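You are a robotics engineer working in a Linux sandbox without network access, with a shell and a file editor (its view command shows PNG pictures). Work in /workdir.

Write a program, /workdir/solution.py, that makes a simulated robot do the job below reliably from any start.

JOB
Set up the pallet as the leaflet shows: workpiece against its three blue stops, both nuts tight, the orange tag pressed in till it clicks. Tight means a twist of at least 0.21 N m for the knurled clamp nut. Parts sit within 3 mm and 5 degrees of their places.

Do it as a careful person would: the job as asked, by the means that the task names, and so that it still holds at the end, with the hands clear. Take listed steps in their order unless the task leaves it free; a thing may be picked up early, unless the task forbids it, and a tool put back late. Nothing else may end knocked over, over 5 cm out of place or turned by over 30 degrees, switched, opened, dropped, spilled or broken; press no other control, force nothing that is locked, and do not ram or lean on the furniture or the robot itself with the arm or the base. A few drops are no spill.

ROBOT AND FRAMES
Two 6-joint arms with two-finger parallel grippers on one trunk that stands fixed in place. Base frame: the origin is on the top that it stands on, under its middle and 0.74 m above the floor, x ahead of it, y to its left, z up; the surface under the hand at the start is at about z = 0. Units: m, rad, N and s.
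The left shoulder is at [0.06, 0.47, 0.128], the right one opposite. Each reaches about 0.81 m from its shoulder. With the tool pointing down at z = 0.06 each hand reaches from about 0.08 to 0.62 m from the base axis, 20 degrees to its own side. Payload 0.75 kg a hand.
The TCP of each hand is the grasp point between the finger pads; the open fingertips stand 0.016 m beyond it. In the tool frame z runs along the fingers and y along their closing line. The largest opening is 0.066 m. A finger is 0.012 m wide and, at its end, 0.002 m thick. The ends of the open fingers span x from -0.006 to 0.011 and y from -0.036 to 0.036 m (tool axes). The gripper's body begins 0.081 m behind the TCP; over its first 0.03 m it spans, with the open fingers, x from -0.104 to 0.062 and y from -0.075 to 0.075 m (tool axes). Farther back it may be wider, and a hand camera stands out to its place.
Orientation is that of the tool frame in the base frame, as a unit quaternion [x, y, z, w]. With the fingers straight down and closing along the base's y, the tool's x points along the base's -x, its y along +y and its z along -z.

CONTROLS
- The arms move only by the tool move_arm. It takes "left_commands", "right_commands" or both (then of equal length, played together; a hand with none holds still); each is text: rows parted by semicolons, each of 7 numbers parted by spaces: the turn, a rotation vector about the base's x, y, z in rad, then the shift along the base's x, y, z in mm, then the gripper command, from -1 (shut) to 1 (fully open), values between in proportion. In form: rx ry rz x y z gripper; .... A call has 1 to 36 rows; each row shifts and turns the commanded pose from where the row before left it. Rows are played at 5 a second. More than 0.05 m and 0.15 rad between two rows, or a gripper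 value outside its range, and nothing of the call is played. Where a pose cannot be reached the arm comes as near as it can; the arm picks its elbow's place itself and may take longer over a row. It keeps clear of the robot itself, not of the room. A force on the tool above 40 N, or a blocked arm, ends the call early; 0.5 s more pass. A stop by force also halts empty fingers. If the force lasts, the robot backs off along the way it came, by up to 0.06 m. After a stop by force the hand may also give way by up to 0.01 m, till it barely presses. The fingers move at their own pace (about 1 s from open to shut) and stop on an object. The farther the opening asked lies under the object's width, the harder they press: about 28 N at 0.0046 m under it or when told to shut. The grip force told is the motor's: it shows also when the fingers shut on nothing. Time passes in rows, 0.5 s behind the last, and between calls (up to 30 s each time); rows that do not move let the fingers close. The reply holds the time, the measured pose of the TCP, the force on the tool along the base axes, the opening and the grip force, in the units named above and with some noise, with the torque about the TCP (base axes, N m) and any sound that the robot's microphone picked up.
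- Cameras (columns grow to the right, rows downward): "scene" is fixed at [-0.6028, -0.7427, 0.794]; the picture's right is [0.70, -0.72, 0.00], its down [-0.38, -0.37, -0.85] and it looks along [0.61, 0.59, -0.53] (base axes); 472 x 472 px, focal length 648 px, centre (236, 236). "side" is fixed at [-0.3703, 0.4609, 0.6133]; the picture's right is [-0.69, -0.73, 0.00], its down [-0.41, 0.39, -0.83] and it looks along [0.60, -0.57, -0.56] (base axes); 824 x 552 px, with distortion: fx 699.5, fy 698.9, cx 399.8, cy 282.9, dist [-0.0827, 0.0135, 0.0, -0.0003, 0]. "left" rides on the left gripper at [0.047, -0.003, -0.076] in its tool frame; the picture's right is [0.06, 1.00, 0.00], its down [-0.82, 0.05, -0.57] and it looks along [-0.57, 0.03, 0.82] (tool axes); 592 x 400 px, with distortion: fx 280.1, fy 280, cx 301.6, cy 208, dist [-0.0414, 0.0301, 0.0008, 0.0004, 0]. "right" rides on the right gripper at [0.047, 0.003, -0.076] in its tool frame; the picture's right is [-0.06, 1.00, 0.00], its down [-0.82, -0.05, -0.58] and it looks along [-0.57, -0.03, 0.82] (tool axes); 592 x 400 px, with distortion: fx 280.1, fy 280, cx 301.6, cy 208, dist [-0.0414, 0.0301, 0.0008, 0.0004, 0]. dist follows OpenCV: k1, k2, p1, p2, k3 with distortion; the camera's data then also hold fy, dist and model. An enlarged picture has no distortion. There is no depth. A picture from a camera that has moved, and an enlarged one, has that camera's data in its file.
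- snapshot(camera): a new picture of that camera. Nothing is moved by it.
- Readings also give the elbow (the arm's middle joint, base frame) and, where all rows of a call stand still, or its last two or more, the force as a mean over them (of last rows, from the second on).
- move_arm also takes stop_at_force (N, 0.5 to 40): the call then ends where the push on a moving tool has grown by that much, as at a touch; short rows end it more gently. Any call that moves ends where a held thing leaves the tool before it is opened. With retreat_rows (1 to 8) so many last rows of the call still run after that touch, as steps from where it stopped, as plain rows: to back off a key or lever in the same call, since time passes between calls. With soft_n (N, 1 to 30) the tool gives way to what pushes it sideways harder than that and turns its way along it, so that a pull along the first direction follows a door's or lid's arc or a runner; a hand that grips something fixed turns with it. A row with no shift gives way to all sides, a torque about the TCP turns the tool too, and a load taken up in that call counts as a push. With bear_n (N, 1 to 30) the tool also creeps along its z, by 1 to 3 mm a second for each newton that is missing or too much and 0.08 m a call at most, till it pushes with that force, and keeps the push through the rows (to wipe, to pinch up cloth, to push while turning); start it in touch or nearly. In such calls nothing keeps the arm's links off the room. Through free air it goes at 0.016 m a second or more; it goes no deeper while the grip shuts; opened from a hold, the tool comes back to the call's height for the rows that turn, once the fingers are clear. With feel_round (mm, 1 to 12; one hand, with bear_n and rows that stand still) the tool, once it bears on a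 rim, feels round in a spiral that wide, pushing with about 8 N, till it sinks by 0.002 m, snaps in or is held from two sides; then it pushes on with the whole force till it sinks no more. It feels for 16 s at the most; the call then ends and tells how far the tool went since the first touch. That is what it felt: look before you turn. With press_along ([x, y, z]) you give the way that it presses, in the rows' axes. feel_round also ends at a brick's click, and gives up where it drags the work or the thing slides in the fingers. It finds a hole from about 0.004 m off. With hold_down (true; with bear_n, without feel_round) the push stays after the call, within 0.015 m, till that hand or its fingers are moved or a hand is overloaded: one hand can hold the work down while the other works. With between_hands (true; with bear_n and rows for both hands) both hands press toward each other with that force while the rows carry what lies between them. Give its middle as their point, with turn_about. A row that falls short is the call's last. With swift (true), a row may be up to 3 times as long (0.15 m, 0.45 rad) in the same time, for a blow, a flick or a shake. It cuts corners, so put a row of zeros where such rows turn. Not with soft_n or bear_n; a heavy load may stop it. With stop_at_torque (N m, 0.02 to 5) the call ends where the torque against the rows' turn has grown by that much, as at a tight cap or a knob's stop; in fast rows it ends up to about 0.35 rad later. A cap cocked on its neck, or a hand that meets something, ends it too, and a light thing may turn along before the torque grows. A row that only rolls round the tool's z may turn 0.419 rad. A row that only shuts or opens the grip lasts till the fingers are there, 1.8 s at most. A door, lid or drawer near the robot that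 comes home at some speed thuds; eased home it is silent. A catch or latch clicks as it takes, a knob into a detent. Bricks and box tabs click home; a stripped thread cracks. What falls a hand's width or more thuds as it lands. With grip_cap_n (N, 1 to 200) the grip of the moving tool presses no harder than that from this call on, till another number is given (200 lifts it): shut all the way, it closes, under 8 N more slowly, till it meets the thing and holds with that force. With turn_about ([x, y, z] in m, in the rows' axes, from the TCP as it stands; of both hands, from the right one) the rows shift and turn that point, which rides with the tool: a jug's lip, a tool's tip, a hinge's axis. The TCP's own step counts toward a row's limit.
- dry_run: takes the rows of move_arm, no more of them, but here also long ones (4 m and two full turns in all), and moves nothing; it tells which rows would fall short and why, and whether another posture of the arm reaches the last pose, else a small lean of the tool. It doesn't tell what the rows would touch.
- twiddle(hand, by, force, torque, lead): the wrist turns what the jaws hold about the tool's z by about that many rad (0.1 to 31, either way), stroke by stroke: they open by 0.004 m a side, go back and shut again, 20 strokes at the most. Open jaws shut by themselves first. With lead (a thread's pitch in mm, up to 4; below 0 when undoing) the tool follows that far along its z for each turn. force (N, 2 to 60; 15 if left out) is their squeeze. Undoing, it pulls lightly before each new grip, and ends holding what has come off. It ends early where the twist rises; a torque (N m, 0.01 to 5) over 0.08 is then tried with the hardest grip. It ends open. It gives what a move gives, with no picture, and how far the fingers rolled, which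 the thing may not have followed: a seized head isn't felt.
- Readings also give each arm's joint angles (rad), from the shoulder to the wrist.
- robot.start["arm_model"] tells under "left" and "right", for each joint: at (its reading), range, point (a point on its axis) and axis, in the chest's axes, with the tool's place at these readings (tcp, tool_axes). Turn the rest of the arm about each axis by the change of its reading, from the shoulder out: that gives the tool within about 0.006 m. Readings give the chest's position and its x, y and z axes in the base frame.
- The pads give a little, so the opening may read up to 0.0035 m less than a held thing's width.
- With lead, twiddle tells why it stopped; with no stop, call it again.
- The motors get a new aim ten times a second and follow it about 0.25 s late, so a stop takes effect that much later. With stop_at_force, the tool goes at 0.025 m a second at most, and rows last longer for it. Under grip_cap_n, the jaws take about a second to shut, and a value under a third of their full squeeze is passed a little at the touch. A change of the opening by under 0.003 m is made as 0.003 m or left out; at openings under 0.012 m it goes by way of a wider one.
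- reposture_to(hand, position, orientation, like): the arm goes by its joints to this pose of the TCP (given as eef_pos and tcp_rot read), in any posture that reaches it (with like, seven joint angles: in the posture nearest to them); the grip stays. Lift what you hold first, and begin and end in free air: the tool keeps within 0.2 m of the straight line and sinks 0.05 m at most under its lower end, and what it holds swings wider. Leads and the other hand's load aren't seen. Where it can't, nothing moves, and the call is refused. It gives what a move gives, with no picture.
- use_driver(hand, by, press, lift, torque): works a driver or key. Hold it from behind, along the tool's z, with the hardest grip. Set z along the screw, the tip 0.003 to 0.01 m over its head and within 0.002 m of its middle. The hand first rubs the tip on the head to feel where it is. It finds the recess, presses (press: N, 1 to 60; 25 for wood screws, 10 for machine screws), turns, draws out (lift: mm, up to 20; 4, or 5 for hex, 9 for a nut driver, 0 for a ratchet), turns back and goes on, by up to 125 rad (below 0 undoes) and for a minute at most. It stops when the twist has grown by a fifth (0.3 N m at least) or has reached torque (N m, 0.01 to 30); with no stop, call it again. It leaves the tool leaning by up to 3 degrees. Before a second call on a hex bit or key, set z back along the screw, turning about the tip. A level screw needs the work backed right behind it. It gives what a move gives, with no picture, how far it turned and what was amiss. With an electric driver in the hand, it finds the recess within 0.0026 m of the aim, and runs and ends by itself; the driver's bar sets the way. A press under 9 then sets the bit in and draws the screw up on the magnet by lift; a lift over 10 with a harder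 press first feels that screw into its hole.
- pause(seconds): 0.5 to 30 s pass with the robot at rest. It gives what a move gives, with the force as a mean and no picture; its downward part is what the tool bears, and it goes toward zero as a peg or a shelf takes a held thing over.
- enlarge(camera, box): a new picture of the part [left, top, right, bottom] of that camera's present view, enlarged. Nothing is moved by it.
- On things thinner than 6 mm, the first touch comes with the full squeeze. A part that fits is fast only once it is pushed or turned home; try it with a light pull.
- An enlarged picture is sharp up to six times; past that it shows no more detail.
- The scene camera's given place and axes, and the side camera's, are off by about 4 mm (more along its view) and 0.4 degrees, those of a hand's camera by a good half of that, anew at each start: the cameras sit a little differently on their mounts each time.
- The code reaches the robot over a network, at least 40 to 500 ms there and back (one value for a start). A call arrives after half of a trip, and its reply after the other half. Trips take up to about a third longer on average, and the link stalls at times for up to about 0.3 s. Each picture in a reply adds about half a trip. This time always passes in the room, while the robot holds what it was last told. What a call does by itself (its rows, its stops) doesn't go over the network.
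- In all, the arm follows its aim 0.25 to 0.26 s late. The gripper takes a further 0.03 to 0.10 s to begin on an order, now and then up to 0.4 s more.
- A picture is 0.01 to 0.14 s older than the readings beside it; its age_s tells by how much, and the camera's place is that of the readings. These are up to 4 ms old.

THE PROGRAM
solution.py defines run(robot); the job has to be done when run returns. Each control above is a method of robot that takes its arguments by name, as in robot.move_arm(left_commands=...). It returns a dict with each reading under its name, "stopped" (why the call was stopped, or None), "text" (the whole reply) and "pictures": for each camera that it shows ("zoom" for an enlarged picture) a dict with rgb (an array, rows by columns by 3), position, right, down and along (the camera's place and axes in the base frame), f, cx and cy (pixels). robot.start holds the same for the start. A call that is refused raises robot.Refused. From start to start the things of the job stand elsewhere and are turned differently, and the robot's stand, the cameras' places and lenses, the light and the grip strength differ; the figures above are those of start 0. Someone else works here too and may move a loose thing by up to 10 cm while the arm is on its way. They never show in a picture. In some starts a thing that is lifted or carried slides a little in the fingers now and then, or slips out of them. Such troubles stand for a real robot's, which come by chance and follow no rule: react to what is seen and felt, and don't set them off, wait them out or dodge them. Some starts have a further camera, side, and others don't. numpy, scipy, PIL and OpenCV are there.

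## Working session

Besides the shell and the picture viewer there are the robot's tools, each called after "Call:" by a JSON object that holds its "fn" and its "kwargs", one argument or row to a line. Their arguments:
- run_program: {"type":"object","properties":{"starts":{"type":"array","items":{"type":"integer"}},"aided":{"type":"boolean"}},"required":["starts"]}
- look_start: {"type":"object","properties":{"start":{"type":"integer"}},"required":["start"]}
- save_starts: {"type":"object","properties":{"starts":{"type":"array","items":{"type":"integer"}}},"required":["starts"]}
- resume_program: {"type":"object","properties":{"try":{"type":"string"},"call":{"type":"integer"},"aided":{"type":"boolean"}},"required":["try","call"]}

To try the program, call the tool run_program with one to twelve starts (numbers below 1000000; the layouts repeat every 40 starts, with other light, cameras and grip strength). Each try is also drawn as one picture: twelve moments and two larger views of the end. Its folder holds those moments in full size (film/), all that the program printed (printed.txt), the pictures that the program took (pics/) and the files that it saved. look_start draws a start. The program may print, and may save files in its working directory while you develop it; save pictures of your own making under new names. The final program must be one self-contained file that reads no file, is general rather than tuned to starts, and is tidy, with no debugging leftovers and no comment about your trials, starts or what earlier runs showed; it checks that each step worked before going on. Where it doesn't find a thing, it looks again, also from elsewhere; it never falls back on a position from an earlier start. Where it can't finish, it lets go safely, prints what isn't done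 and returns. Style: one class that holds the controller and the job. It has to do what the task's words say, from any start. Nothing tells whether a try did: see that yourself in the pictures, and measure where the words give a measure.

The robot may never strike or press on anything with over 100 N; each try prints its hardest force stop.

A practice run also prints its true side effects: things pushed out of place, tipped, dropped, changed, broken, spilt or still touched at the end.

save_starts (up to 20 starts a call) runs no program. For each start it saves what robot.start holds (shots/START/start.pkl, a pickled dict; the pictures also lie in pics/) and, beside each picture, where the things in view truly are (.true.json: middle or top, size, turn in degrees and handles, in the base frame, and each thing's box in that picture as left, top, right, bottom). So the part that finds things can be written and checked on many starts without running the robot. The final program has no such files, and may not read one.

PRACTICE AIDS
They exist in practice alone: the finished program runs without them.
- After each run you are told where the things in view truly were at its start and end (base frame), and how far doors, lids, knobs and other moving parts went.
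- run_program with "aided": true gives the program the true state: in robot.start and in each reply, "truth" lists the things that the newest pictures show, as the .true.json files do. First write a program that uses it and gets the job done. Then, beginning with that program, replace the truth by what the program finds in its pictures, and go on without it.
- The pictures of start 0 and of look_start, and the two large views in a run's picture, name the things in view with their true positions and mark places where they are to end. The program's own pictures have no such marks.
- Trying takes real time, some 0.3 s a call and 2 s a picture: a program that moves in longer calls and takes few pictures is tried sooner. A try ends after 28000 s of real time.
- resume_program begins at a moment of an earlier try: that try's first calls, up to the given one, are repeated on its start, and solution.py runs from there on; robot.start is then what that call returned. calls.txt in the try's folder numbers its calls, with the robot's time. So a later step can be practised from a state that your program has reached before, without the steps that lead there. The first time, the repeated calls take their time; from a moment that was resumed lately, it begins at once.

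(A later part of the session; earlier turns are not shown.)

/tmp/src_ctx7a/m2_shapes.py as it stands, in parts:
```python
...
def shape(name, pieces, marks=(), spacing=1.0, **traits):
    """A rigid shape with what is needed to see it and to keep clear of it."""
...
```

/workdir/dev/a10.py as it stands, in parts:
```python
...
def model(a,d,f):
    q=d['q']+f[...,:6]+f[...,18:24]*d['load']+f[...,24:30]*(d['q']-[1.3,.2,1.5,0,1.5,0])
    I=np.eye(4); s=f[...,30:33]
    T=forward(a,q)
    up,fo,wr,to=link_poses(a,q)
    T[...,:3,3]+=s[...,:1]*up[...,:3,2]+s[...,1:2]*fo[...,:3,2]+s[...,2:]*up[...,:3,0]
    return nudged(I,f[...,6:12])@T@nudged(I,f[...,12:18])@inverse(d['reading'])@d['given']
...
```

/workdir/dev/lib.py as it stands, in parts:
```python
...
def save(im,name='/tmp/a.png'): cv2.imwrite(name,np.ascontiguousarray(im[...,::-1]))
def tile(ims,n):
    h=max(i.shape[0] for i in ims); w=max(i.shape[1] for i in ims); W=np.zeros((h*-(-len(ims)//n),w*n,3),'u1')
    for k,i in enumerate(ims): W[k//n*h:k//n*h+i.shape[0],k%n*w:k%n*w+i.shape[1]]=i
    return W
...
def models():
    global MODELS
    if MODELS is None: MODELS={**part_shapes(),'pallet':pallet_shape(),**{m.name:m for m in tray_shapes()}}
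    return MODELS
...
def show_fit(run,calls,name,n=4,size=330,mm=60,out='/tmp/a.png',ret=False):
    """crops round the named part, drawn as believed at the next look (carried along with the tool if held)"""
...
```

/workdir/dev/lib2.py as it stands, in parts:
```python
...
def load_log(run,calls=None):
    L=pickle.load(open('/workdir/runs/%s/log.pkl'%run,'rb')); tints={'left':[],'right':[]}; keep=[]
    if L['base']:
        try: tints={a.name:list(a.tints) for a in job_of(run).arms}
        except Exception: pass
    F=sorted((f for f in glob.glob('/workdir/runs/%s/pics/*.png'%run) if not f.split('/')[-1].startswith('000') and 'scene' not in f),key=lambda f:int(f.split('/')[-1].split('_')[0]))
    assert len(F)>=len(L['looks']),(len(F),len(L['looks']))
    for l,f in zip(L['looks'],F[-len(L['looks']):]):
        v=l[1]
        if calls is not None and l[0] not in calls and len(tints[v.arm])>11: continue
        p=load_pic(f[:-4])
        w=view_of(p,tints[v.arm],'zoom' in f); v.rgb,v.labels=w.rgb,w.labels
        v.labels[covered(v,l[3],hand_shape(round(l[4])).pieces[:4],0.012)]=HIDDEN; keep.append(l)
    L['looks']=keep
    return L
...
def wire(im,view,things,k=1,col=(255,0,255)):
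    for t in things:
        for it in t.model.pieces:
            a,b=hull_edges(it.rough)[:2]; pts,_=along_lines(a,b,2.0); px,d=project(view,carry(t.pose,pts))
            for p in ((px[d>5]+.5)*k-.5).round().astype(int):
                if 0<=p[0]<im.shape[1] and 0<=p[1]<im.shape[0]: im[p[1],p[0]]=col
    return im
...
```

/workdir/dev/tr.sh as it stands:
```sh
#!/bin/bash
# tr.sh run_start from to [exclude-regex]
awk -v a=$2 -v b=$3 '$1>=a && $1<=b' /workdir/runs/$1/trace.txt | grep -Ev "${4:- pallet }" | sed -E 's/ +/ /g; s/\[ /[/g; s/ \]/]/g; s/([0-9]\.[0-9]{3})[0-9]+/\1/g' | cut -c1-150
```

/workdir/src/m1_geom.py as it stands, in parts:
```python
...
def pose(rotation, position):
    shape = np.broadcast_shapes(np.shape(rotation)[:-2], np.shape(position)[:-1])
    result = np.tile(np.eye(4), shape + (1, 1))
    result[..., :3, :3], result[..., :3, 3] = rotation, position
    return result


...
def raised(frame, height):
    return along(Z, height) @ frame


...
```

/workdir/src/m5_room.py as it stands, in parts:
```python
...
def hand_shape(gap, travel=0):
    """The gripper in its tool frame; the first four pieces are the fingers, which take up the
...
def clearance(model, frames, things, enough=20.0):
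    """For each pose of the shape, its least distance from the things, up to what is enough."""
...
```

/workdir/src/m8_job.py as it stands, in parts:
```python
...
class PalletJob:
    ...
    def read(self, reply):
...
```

```bash
cd /workdir; python3 - <<'E'
import pickle,numpy as np
np.set_printoptions(precision=1,suppress=True,linewidth=200)
for run,n in (('035_start3',239),('035_start3',570),('035_start12',642)):
    L=pickle.load(open('runs/%s/log.pkl'%run,'rb'))['calls']
    for i in range(n-5,n+1):
        nm,kw,r=L[i-1]
        if nm=='move_arm':
            a='left' if 'left_commands' in kw else 'right'; print(run,i,a,np.array(r[a+'_eef_pos'])*1000,r[a+'_ft_force'],round(r[a+'_finger_gap']*1000,1))
import glob
# distribution of force readings after short moves
F=[]
for s in (0,1,9,11,23):
    L=pickle.load(open('runs/035_start%d/log.pkl'%s,'rb'))['calls']
    f=np.array([r[('left' if 'left_commands' in kw else 'right')+'_ft_force'] for nm,kw,r in L[:560] if nm=='move_arm'])
    print(s,np.percentile(abs(f),[50,95,99],axis=0).round(1).tolist())
E
dev/tr.sh 035_start3 228 242; dev/tr.sh 035_start3 560 572
```

```text
035_start3 234 left [ 43.5 147.   72.6] [0.3, -0.3, 1.2] 26.7
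035_start3 236 left [ 53.6 147.5  45.9] [-0.6, 0.2, 0.7] 26.7
035_start3 238 left [ 60.9 148.3  30.3] [-2.9, 4.4, 11.8] 25.9
035_start3 239 left [ 61.  148.1  30.2] [-3.8, 5.6, 17.4] 25.6
035_start3 566 right [ 157.8 -192.1   53.6] [0.5, 0.2, 1.5] 42.7
035_start3 568 right [ 157.  -191.6   35.7] [-2.4, -0.9, 13.0] 42.8
035_start3 569 right [ 157.  -191.6   35.8] [-2.7, -0.1, 12.1] 42.7
035_start3 570 right [ 157.  -191.6   35.8] [-2.6, -1.8, 15.9] 42.8
035_start12 637 right [159.5 -42.7  68.8] [0.1, 2.6, -0.3] 57.6
035_start12 638 right [159.3 -42.5  68.4] [2.8, 6.3, -1.2] 57.6
035_start12 639 right [159.2 -42.3  68.3] [1.9, 8.7, -0.1] 57.6
035_start12 640 right [159.3 -42.2  68.4] [1.4, 9.6, 0.2] 57.6
035_start12 641 right [159.3 -42.2  68.5] [1.9, 11.2, -0.2] 57.6
035_start12 642 right [159.3 -42.2  68.5] [1.3, 13.3, 0.6] 57.6
0 [[0.6, 1.2, 0.9], [1.9, 4.6, 3.5], [2.7, 5.8, 6.1]]
1 [[0.5, 1.0, 0.9], [1.9, 4.3, 3.6], [2.6, 5.5, 6.5]]
9 [[0.6, 1.2, 0.9], [1.8, 4.5, 4.2], [2.8, 5.5, 6.8]]
11 [[0.5, 0.8, 0.9], [2.0, 3.9, 3.5], [2.8, 5.1, 7.3]]
23 [[0.5, 0.9, 0.9], [1.7, 3.9, 3.5], [2.3, 5.0, 6.3]]
228 t363 refit stop pin 0.89 0.71 49 [-1.33 2.66 0.01 -2.89 -1.87 -0.71]
228 t363 hold [10.67 -0.24 34.38] [-0.45 0.01 -0.9]
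228 t363 down [2.93 2.04 3.22] 2.508 [0.7, 3.6, 7.6]
232 t366 refit stop pin 0.94 0.78 87 [0.19 -0.06 0. 0.38 -0.18 0.14]
232 t366 misfit stop pin [0.06 0.19 0. 0.19 0.38 0.14]
232 t366 CP done stop pin
232 t366 choice left 9.2 [[-0.17 0.3 -0.94] [2.82 -4.89 17.15]] [[0.34 0.02 -0.94] [65.93 148.5 29.15]]
235 t372 refit datum ball 0.77 -0.19 47 [-0.01 -0.01 -0. 0.03 0.21 0.11]
237 t374 refit datum ball 0.7 -0.19 47 [0. -0.01 -0. 0.1 0.03 -1.]
239 t377 CP mishap something is in the way of the left hand
242 t386 choice left 10.0 [[-0.17 0.3 -0.94] [2.82 -4.89 17.15]] [[0.34 0.02 -0.94] [66.06 148.75 28.26]]
562 t842 refit washer 0.9 0.7 47 [-0.11 0.65 -0. 0.15 0.13 1.26]
562 t842 misfit washer [-0.65 -0.1 -0. -0.13 0.16 1.26]
562 t842 CP done washer
562 t842 choice right 3.0 [[0. 0. -1.] [0. 2. 22.]] [[-0. 0. -1.] [153.66 -186.37 34.07]]
565 t848 refit nut 0.92 0.18 109 [0.01 0.02 -0.02 -0.04 -0.57 -0.49]
567 t851 refit nut 0.9 0.26 110 [0.01 0.02 -0.02 0.03 -0.07 0.1]
570 t855 CP mishap something is in the way of the right hand
```

```bash
cd /workdir; dev/tr.sh 035_start3 770 885 | head -70
```

```text
771 t1150 refit nut 0.95 0.26 108 [-0.11 0.07 0.01 -0.11 -0.19 -1.22]
771 t1150 misfit nut [-0.07 -0.11 0.01 0.19 -0.11 -0.58]
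771 t1150 CP done nut
771 t1150 choice left 5.9 [[0.09 0.15 -0.98] [-0.01 -0.02 19.67]] [[0.06 0.16 -0.98] [150.19 132.75 40.67]]
775 t1162 refit tag 0.99 0.91 70 [-0. -0.02 0. 0.48 0.69 -0.57]
777 t1164 refit tag 0.98 0.88 71 [-0. -0.01 -0. -0.03 0.02 -0.2]
781 t1170 grip left tag 20 18.5 27.819
783 t1171 refit tag 0.79 0.87 46 [1.07 -0.54 0. 0.2 0.34 0.18]
783 t1171 hold [3.23 -0.09 18.97] [-0.16 0.01 -0.99]
783 t1171 handover 22.9 [184. -138.31 134.62] [[-0.49 -0.85 0.17] [6.08 10.54 -7.61]]
785 t1178 refit tag 0.81 0.86 47 [-1.95 -1.07 -0.22 -0.09 0.07 0.16]
785 t1178 hold [3.2 -0.12 18.78] [-0.12 0. -0.99]
788 t1184 refit tag 0.72 0.92 91 [-8.35 -3.04 -1.88 -1.77 4.5 -0.32]
790 t1187 refit tag 0.65 0.92 97 [-1.43 -1.34 0.17 0.6 -1.33 0.26]
792 t1190 grip right tag 10 16.2 21.998
793 t1191 CP mishap the tag is not in the grip
797 t1199 refit tag 1.0 0.86 36 [0.47 -0.19 0.46 0.59 -2.42 1.19]
797 t1199 hold [3.09 -0.15 17.32] [0.07 -0.01 -1.]
797 t1199 handover 24.1 [163.6 -76.99 139.19] [[0.24 0.91 0.34] [-3.1 -11.55 -9.72]]
799 t1206 refit tag 0.97 0.83 36 [-0.11 0.58 -0.3 -0.13 -0.11 -0.41]
799 t1206 hold [2.92 -0.07 17.72] [0.06 -0.01 -1.]
802 t1212 refit tag 0.81 0.8 96 [-2.14 7.32 -3.27 -0.96 -0.29 -0.92]
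804 t1214 refit tag 0.83 0.77 98 [-0.62 0.13 0.38 -0.02 -0.42 -0.27]
807 t1219 grip right tag 10 8.3 21.526
811 t1226 refit tag 0.63 0.73 25 [-1.84 2.83 -0.25 6.77 3.99 1.37]
811 t1226 hold [-9.99 -0.47 19.78] [-0.92 -0. 0.4]
811 t1226 handover 5.9 [290.75 -115.42 125.68] [[0.12 0.12 -0.98] [-0.02 -0.02 19.67]]
813 t1234 refit tag 0.68 0.74 28 [0.04 -0.01 0.01 -0.12 0.08 -0.28]
813 t1234 hold [-9.75 -0.4 19.98] [-0.92 -0. 0.4]
816 t1240 refit tag 0.31 0.28 74 [0.37 1.79 -1.58 1.75 -0.23 -3.05]
816 t1240 CP mishap the tag is not where it was
819 t1247 refit tag 0.68 0.74 28 [0.03 0.13 -0.11 -0.06 0.1 0.07]
819 t1247 hold [-9.85 -0.36 20.06] [-0.92 -0.01 0.4]
819 t1247 handover 6.1 [233.82 -60.67 113.89] [[0.12 0.12 -0.98] [-0.02 -0.02 19.67]]
821 t1252 refit tag 0.66 0.74 27 [0.13 -0.06 0.03 -0.04 -0.08 -0.03]
821 t1252 hold [-9.76 -0.36 20.04] [-0.92 -0. 0.4]
824 t1257 refit tag 0.4 0.34 75 [-1.22 0.81 -1.47 1.38 -1.06 -0.75]
824 t1257 CP mishap the tag is not where it was
828 t1266 refit tag 0.68 0.68 28 [-0.03 0.01 0.01 0.12 0.29 -0.09]
828 t1266 hold [-9.98 -0.4 20.29] [-0.92 -0. 0.4]
828 t1266 putdown [294.3 -54.85 29.78] 22.271
840 t1293 lost tag [299.03 -27.97 20.22]
840 t1293 found tag [296.43 -37.29 9.67] [0.19 0.98 0.] 0.83 0.84
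848 t1308 choice right 14.2 [[0.95 -0.25 0.17] [-11.75 3.15 -7.61]] [[0.03 0.17 -0.98] [293.6 -51.64 21.82]]
851 t1320 refit tag 0.81 0.83 107 [0.02 -0. 0.26 0.16 -0.29 -0.31]
853 t1322 refit tag 0.77 0.79 107 [0.01 -0. -0.03 0.15 0.21 0.1]
855 t1325 grip right tag 10 8.5 22.073
857 t1327 refit tag 0.68 0.68 26 [-1.22 0.23 0.17 1.14 4.25 -4.19]
857 t1327 hold [-9.58 -0.35 17.28] [-0.98 0. 0.19]
857 t1327 handover 6.1 [242.47 -129.98 134.25] [[-0.15 0.09 -0.98] [0.02 -0.01 19.67]]
859 t1334 refit tag 0.68 0.75 27 [0.25 0.21 -0.12 -0.11 0.18 -0.12]
859 t1334 hold [-9.53 -0.39 17.51] [-0.98 0. 0.19]
862 t1338 refit tag 1.0 0.89 74 [0.29 0.2 -0.11 1.49 -4.2 -1.28]
864 t1341 refit tag 0.91 0.9 78 [-0.87 -0.28 0.14 0.22 -0.44 -0.]
868 t1347 grip left tag 20 18.3 36.0
872 t1355 refit tag 0.89 0.89 46 [-2.66 -0.99 0.56 0.11 -0.99 -0.37]
872 t1355 hold [2.9 -0.17 21.36] [-0.12 0. -0.99]
872 t1355 handover 22.0 [200.81 -137.29 138.11] [[0.85 -0.49 0.17] [-10.54 6.08 -7.61]]
874 t1358 refit tag 0.89 0.89 46 [-0.03 -0.13 0.06 -0.07 0.11 -0.11]
874 t1358 hold [3.06 -0.2 21.35] [-0.12 0. -0.99]
877 t1364 refit tag 0.71 0.91 94 [-7.36 -3.25 -1.76 -1.7 4.42 -0.23]
879 t1367 refit tag 0.66 0.91 99 [-0.8 -0.37 -0.18 0.48 -0.71 0.14]
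881 t1370 grip right tag 10 16.5 26.0
882 t1371 CP mishap the tag is not in the grip
```

```bash
cd /workdir; python3 - <<'E'
import pickle,numpy as np
np.set_printoptions(precision=1,suppress=True,linewidth=200)
L=pickle.load(open('runs/035_start12/log.pkl','rb'))['calls']
for i in list(range(632,645))+list(range(655,680)):
    nm,kw,r=L[i-1]
    if nm=='move_arm':
        rows=np.array([x.split() for x in kw['right_commands'].split(';')],float); print(i,rows[:,3:6].sum(0),np.array(r['right_eef_pos'])*1000,np.array(r['right_ft_force']),round(r['right_finger_gap']*1000,1))
E
rm -f /tmp/a.png; python3 - <<'E'
exec(open('/workdir/dev/lib2.py').read())
ims=show_fit('035_start3',(785,788,790,811,816,857),'tag',ret=True,size=300,mm=50)+show_fit('035_start12',(629,631),'workpiece',ret=True,size=300,mm=130)
save(tile(ims,4),'/tmp/a.png')
E
```

```text
633 [  0.1  -2.5 -41.6] [159.6 -44.9  97.3] [-0.3  0.  -1.7] 57.6
635 [ -0.2   0.7 -26.1] [159.8 -44.1  71.7] [ 1.1  1.8 -1.3] 57.6
637 [-0.3 -0.1 -4.5] [159.5 -42.7  68.8] [ 0.1  2.6 -0.3] 57.6
638 [ 0.2 -0.   7.5] [159.3 -42.5  68.4] [ 2.8  6.3 -1.2] 57.6
639 [ 4.4 -2.1 -0.8] [159.2 -42.3  68.3] [ 1.9  8.7 -0.1] 57.6
640 [ 0.2 -1.2 -0.7] [159.3 -42.2  68.4] [1.4 9.6 0.2] 57.6
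641 [ 0.1 -1.3 -0.7] [159.3 -42.2  68.5] [ 1.9 11.2 -0.2] 57.6
642 [ 0.2 -1.3 -0.8] [159.3 -42.2  68.5] [ 1.3 13.3  0.6] 57.6
644 [ 0.4  1.8 49.7] [160.1 -52.1 104.4] [ 0.2 -0.3 -5.7] 57.6
656 [  1.    0.4 -44.3] [157.7 -44.1  95.8] [-0.6  0.  -1.8] 57.6
658 [  6.1  -1.  -24.7] [162.8 -45.7  71.9] [ 0.6  0.5 -1.7] 57.6
659 [-5.3  5.8  3.2] [162.5 -45.5  70.8] [ 0.8 -2.4 -3.3] 57.6
660 [-2.1  0.   0.2] [162.2 -45.2  70.8] [ 1.7 -1.8 -3.3] 57.6
661 [-1.7  0.6  0.2] [158.1 -43.6  70.8] [-0.8 -1.8 -2.6] 57.6
662 [ 5.3 -0.5  8.8] [157.4 -43.9  71.1] [ 0.2 -0.5 -4.3] 57.6
663 [ 1.2 -0.2  0. ] [157.6 -43.8  71.4] [-0.2  0.5 -4.2] 57.6
665 [  0.1  -4.4 -16.2] [160.4 -43.3  68.9] [-0.7  0.   3.2] 57.6
666 [-4.5  1.4  7.6] [160.3 -42.8  68.5] [ 1.4  4.4 -0.5] 57.6
667 [-0.4 -0.9 -0.7] [160.  -42.5  68.5] [2.4 6.1 0.2] 57.6
668 [-0.2 -1.  -0.7] [160.1 -42.6  68.7] [ 3.8  7.3 -0.1] 57.6
669 [-0.3 -1.  -0.8] [160.2 -42.7  68.8] [3.9 8.  1. ] 57.6
670 [-0.3 -0.9 -0.9] [160.2 -42.6  68.9] [3.4 8.5 0.7] 57.6
671 [10.   5.7 -7.2] [161.1 -42.6  67. ] [-2.6 -2.6  4.9] 57.6
672 [ 0.2  0.8 -3.5] [161.9 -41.3  67. ] [-2.4 -5.1  8.6] 57.6
673 [0. 0. 0.] [163.6 -41.9  61.7] [ 0.5 -2.3  0.5] 65.9
674 [-7.6 -1.3 13.3] [162.4 -43.6  63.8] [ 1.3  4.6 -2. ] 65.9
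675 [-0.6  0.3 -6.8] [161.  -44.   65.5] [ 1.1 -0.2 -1.5] 65.9
676 [0.5 1.6 0.9] [160.6 -43.9  67.2] [-0.7 -2.8 -0.4] 65.9
677 [ 0.7  1.6 -0.1] [161.2 -42.4  67.3] [-0.7 -3.6  0.1] 65.9
678 [ 4.5 -1.5 44.2] [161.2 -42.3  99.9] [ 0.6 -1.1 -0.2] 65.9bash:  8942 Killed                     python3 - <<'E'
exec(open('/workdir/dev/lib2.py').read())
ims=show_fit('035_start3',(785,788,790,811,816,857),'tag',ret=True,size=300,mm=50)+show_fit('035_start12',(629,631),'workpiece',ret=True,size=300,mm=130)
save(tile(ims,4),'/tmp/a.png')
E
```

View /tmp/a.png

```text
The path /tmp/a.png does not exist. Please provide a valid path.
```

```bash
cd /workdir; cat >> dev/lib2.py <<'E'
def looks_at(run,calls):
    L=load_log(run,set(calls))['looks']; return [l for l in L if l[0] in calls]
def raw_looks(run): return pickle.load(open('/workdir/runs/%s/log.pkl'%run,'rb'))['looks']
def things_of(l,names=None):
    M=models(); return [Record(model=M[n],pose=p) for n,p in l[2] if n in M and (names is None or n in names)]
def pic(l,w=444,names=(),things=None):
    v=l[1]; im=np.clip(v.rgb,0,255).astype(np.uint8).copy(); k=w/im.shape[1]; im=cv2.resize(im,None,fx=k,fy=k)
    wire(im,v,things if things is not None else things_of(l,names),k); cv2.putText(im,str(l[0]),(5,20),0,.6,(255,255,0),2); return im
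E
sed -i 's/if calls is not None and l\[0\] not in calls and len(tints\[v.arm\])>11: continue/if calls is not None and l[0] not in calls and (len(tints[v.arm])>11 or "zoom" in f): continue/' dev/lib2.py
rm -f /tmp/a.png; python3 - <<'E'
exec(open('/workdir/dev/lib2.py').read())
ims=[pic(l,names=['tag']) for l in looks_at('035_start3',(788,790,811,816))]
A=looks_at('035_start12',(636,664)); ims+=[pic(l,names=['pallet','workpiece']) for l in A]
for l in A:
    T=things_of(l); W=[t for t in T if t.model.name=='workpiece'][0]; print(l[3][:3,3],l[3][:3,0],W.pose[:3,3],[t.pose[:3,3] for t in T if t.model.name=='pallet'])
    for d in (0,3,6): print([(t.model.name,round(c,1)) for t in T if t is not W and (c:=clearance(hand_shape(58),raised(l[3],-d),[t])[0])<12],[(t.model.name,round(c,1)) for t in T if t is not W and (c:=clearance(W.model,raised(W.pose,-d),[t])[0])<8])
save(tile(ims,2),'/tmp/a.png')
E
```

```text
[163.4  -48.59  65.71] [-0.   -1.   -0.01] [163.49 -41.09  44.68] [array([143.21, -40.79,  24.  ])]
[('pallet', np.float64(0.7)), ('stop pin', np.float64(5.6)), ('rest pad', np.float64(11.1))] [('stop pin', np.float64(3.3)), ('stop pin', np.float64(2.8)), ('rest pad', np.float64(6.0)), ('rest pad', np.float64(7.1)), ('stop pin', np.float64(2.2))]
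[('pallet', np.float64(0.2)), ('stop pin', np.float64(5.1)), ('rest pad', np.float64(9.3)), ('rest pad', np.float64(10.8))] [('stop pin', np.float64(3.3)), ('stop pin', np.float64(2.8)), ('rest pad', np.float64(3.0)), ('rest pad', np.float64(4.1)), ('rest pad', np.float64(5.3)), ('stop pin', np.float64(2.2))]
[('pallet', np.float64(-0.3)), ('stop pin', np.float64(4.4)), ('rest pad', np.float64(8.9)), ('rest pad', np.float64(7.8))] [('stop pin', np.float64(3.3)), ('stop pin', np.float64(2.8)), ('rest pad', np.float64(-0.0)), ('rest pad', np.float64(1.1)), ('rest pad', np.float64(2.3)), ('stop pin', np.float64(2.2))]
[161.45 -48.67  65.52] [-0.01 -1.   -0.  ] [161.51 -41.37  44.47] [array([143.21, -40.79,  24.  ])]
[('pallet', np.float64(1.0)), ('stop pin', np.float64(5.8)), ('rest pad', np.float64(10.8))] [('stop pin', np.float64(5.0)), ('stop pin', np.float64(5.0)), ('rest pad', np.float64(5.8)), ('rest pad', np.float64(6.7)), ('stop pin', np.float64(2.6))]
[('pallet', np.float64(0.5)), ('stop pin', np.float64(5.3)), ('rest pad', np.float64(8.4)), ('rest pad', np.float64(10.8))] [('stop pin', np.float64(5.0)), ('stop pin', np.float64(5.0)), ('rest pad', np.float64(2.8)), ('rest pad', np.float64(3.7)), ('rest pad', np.float64(5.4)), ('stop pin', np.float64(2.6))]
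[('pallet', np.float64(0.0)), ('stop pin', np.float64(4.3)), ('rest pad', np.float64(7.6)), ('rest pad', np.float64(7.9))] [('stop pin', np.float64(5.0)), ('stop pin', np.float64(4.9)), ('rest pad', np.float64(-0.2)), ('rest pad', np.float64(0.7)), ('rest pad', np.float64(2.4)), ('stop pin', np.float64(2.6))]
```

View /tmp/a.png

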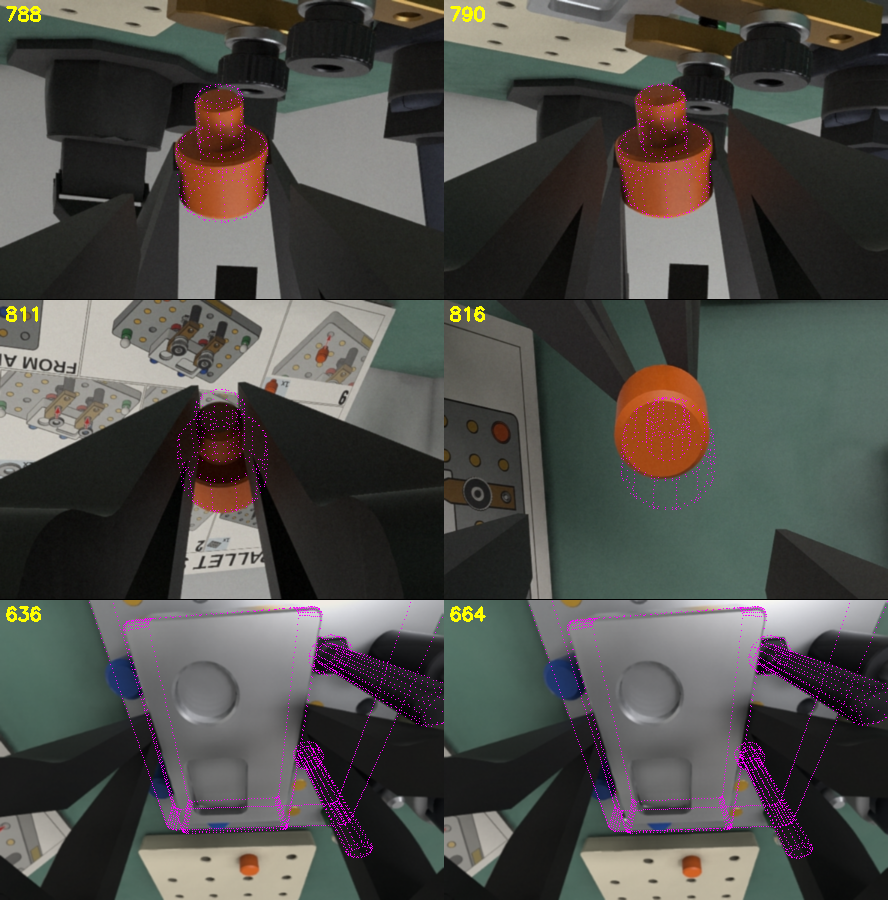

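```bash
cd /workdir; wc -l src/*.py
```

```text
   203 src/m1_geom.py
   176 src/m2_shapes.py
   130 src/m3_things.py
   267 src/m4_sight.py
   118 src/m5_room.py
   163 src/m6_find.py
   384 src/m8_job.py
   529 src/m9_steps.py
  1970 total
```

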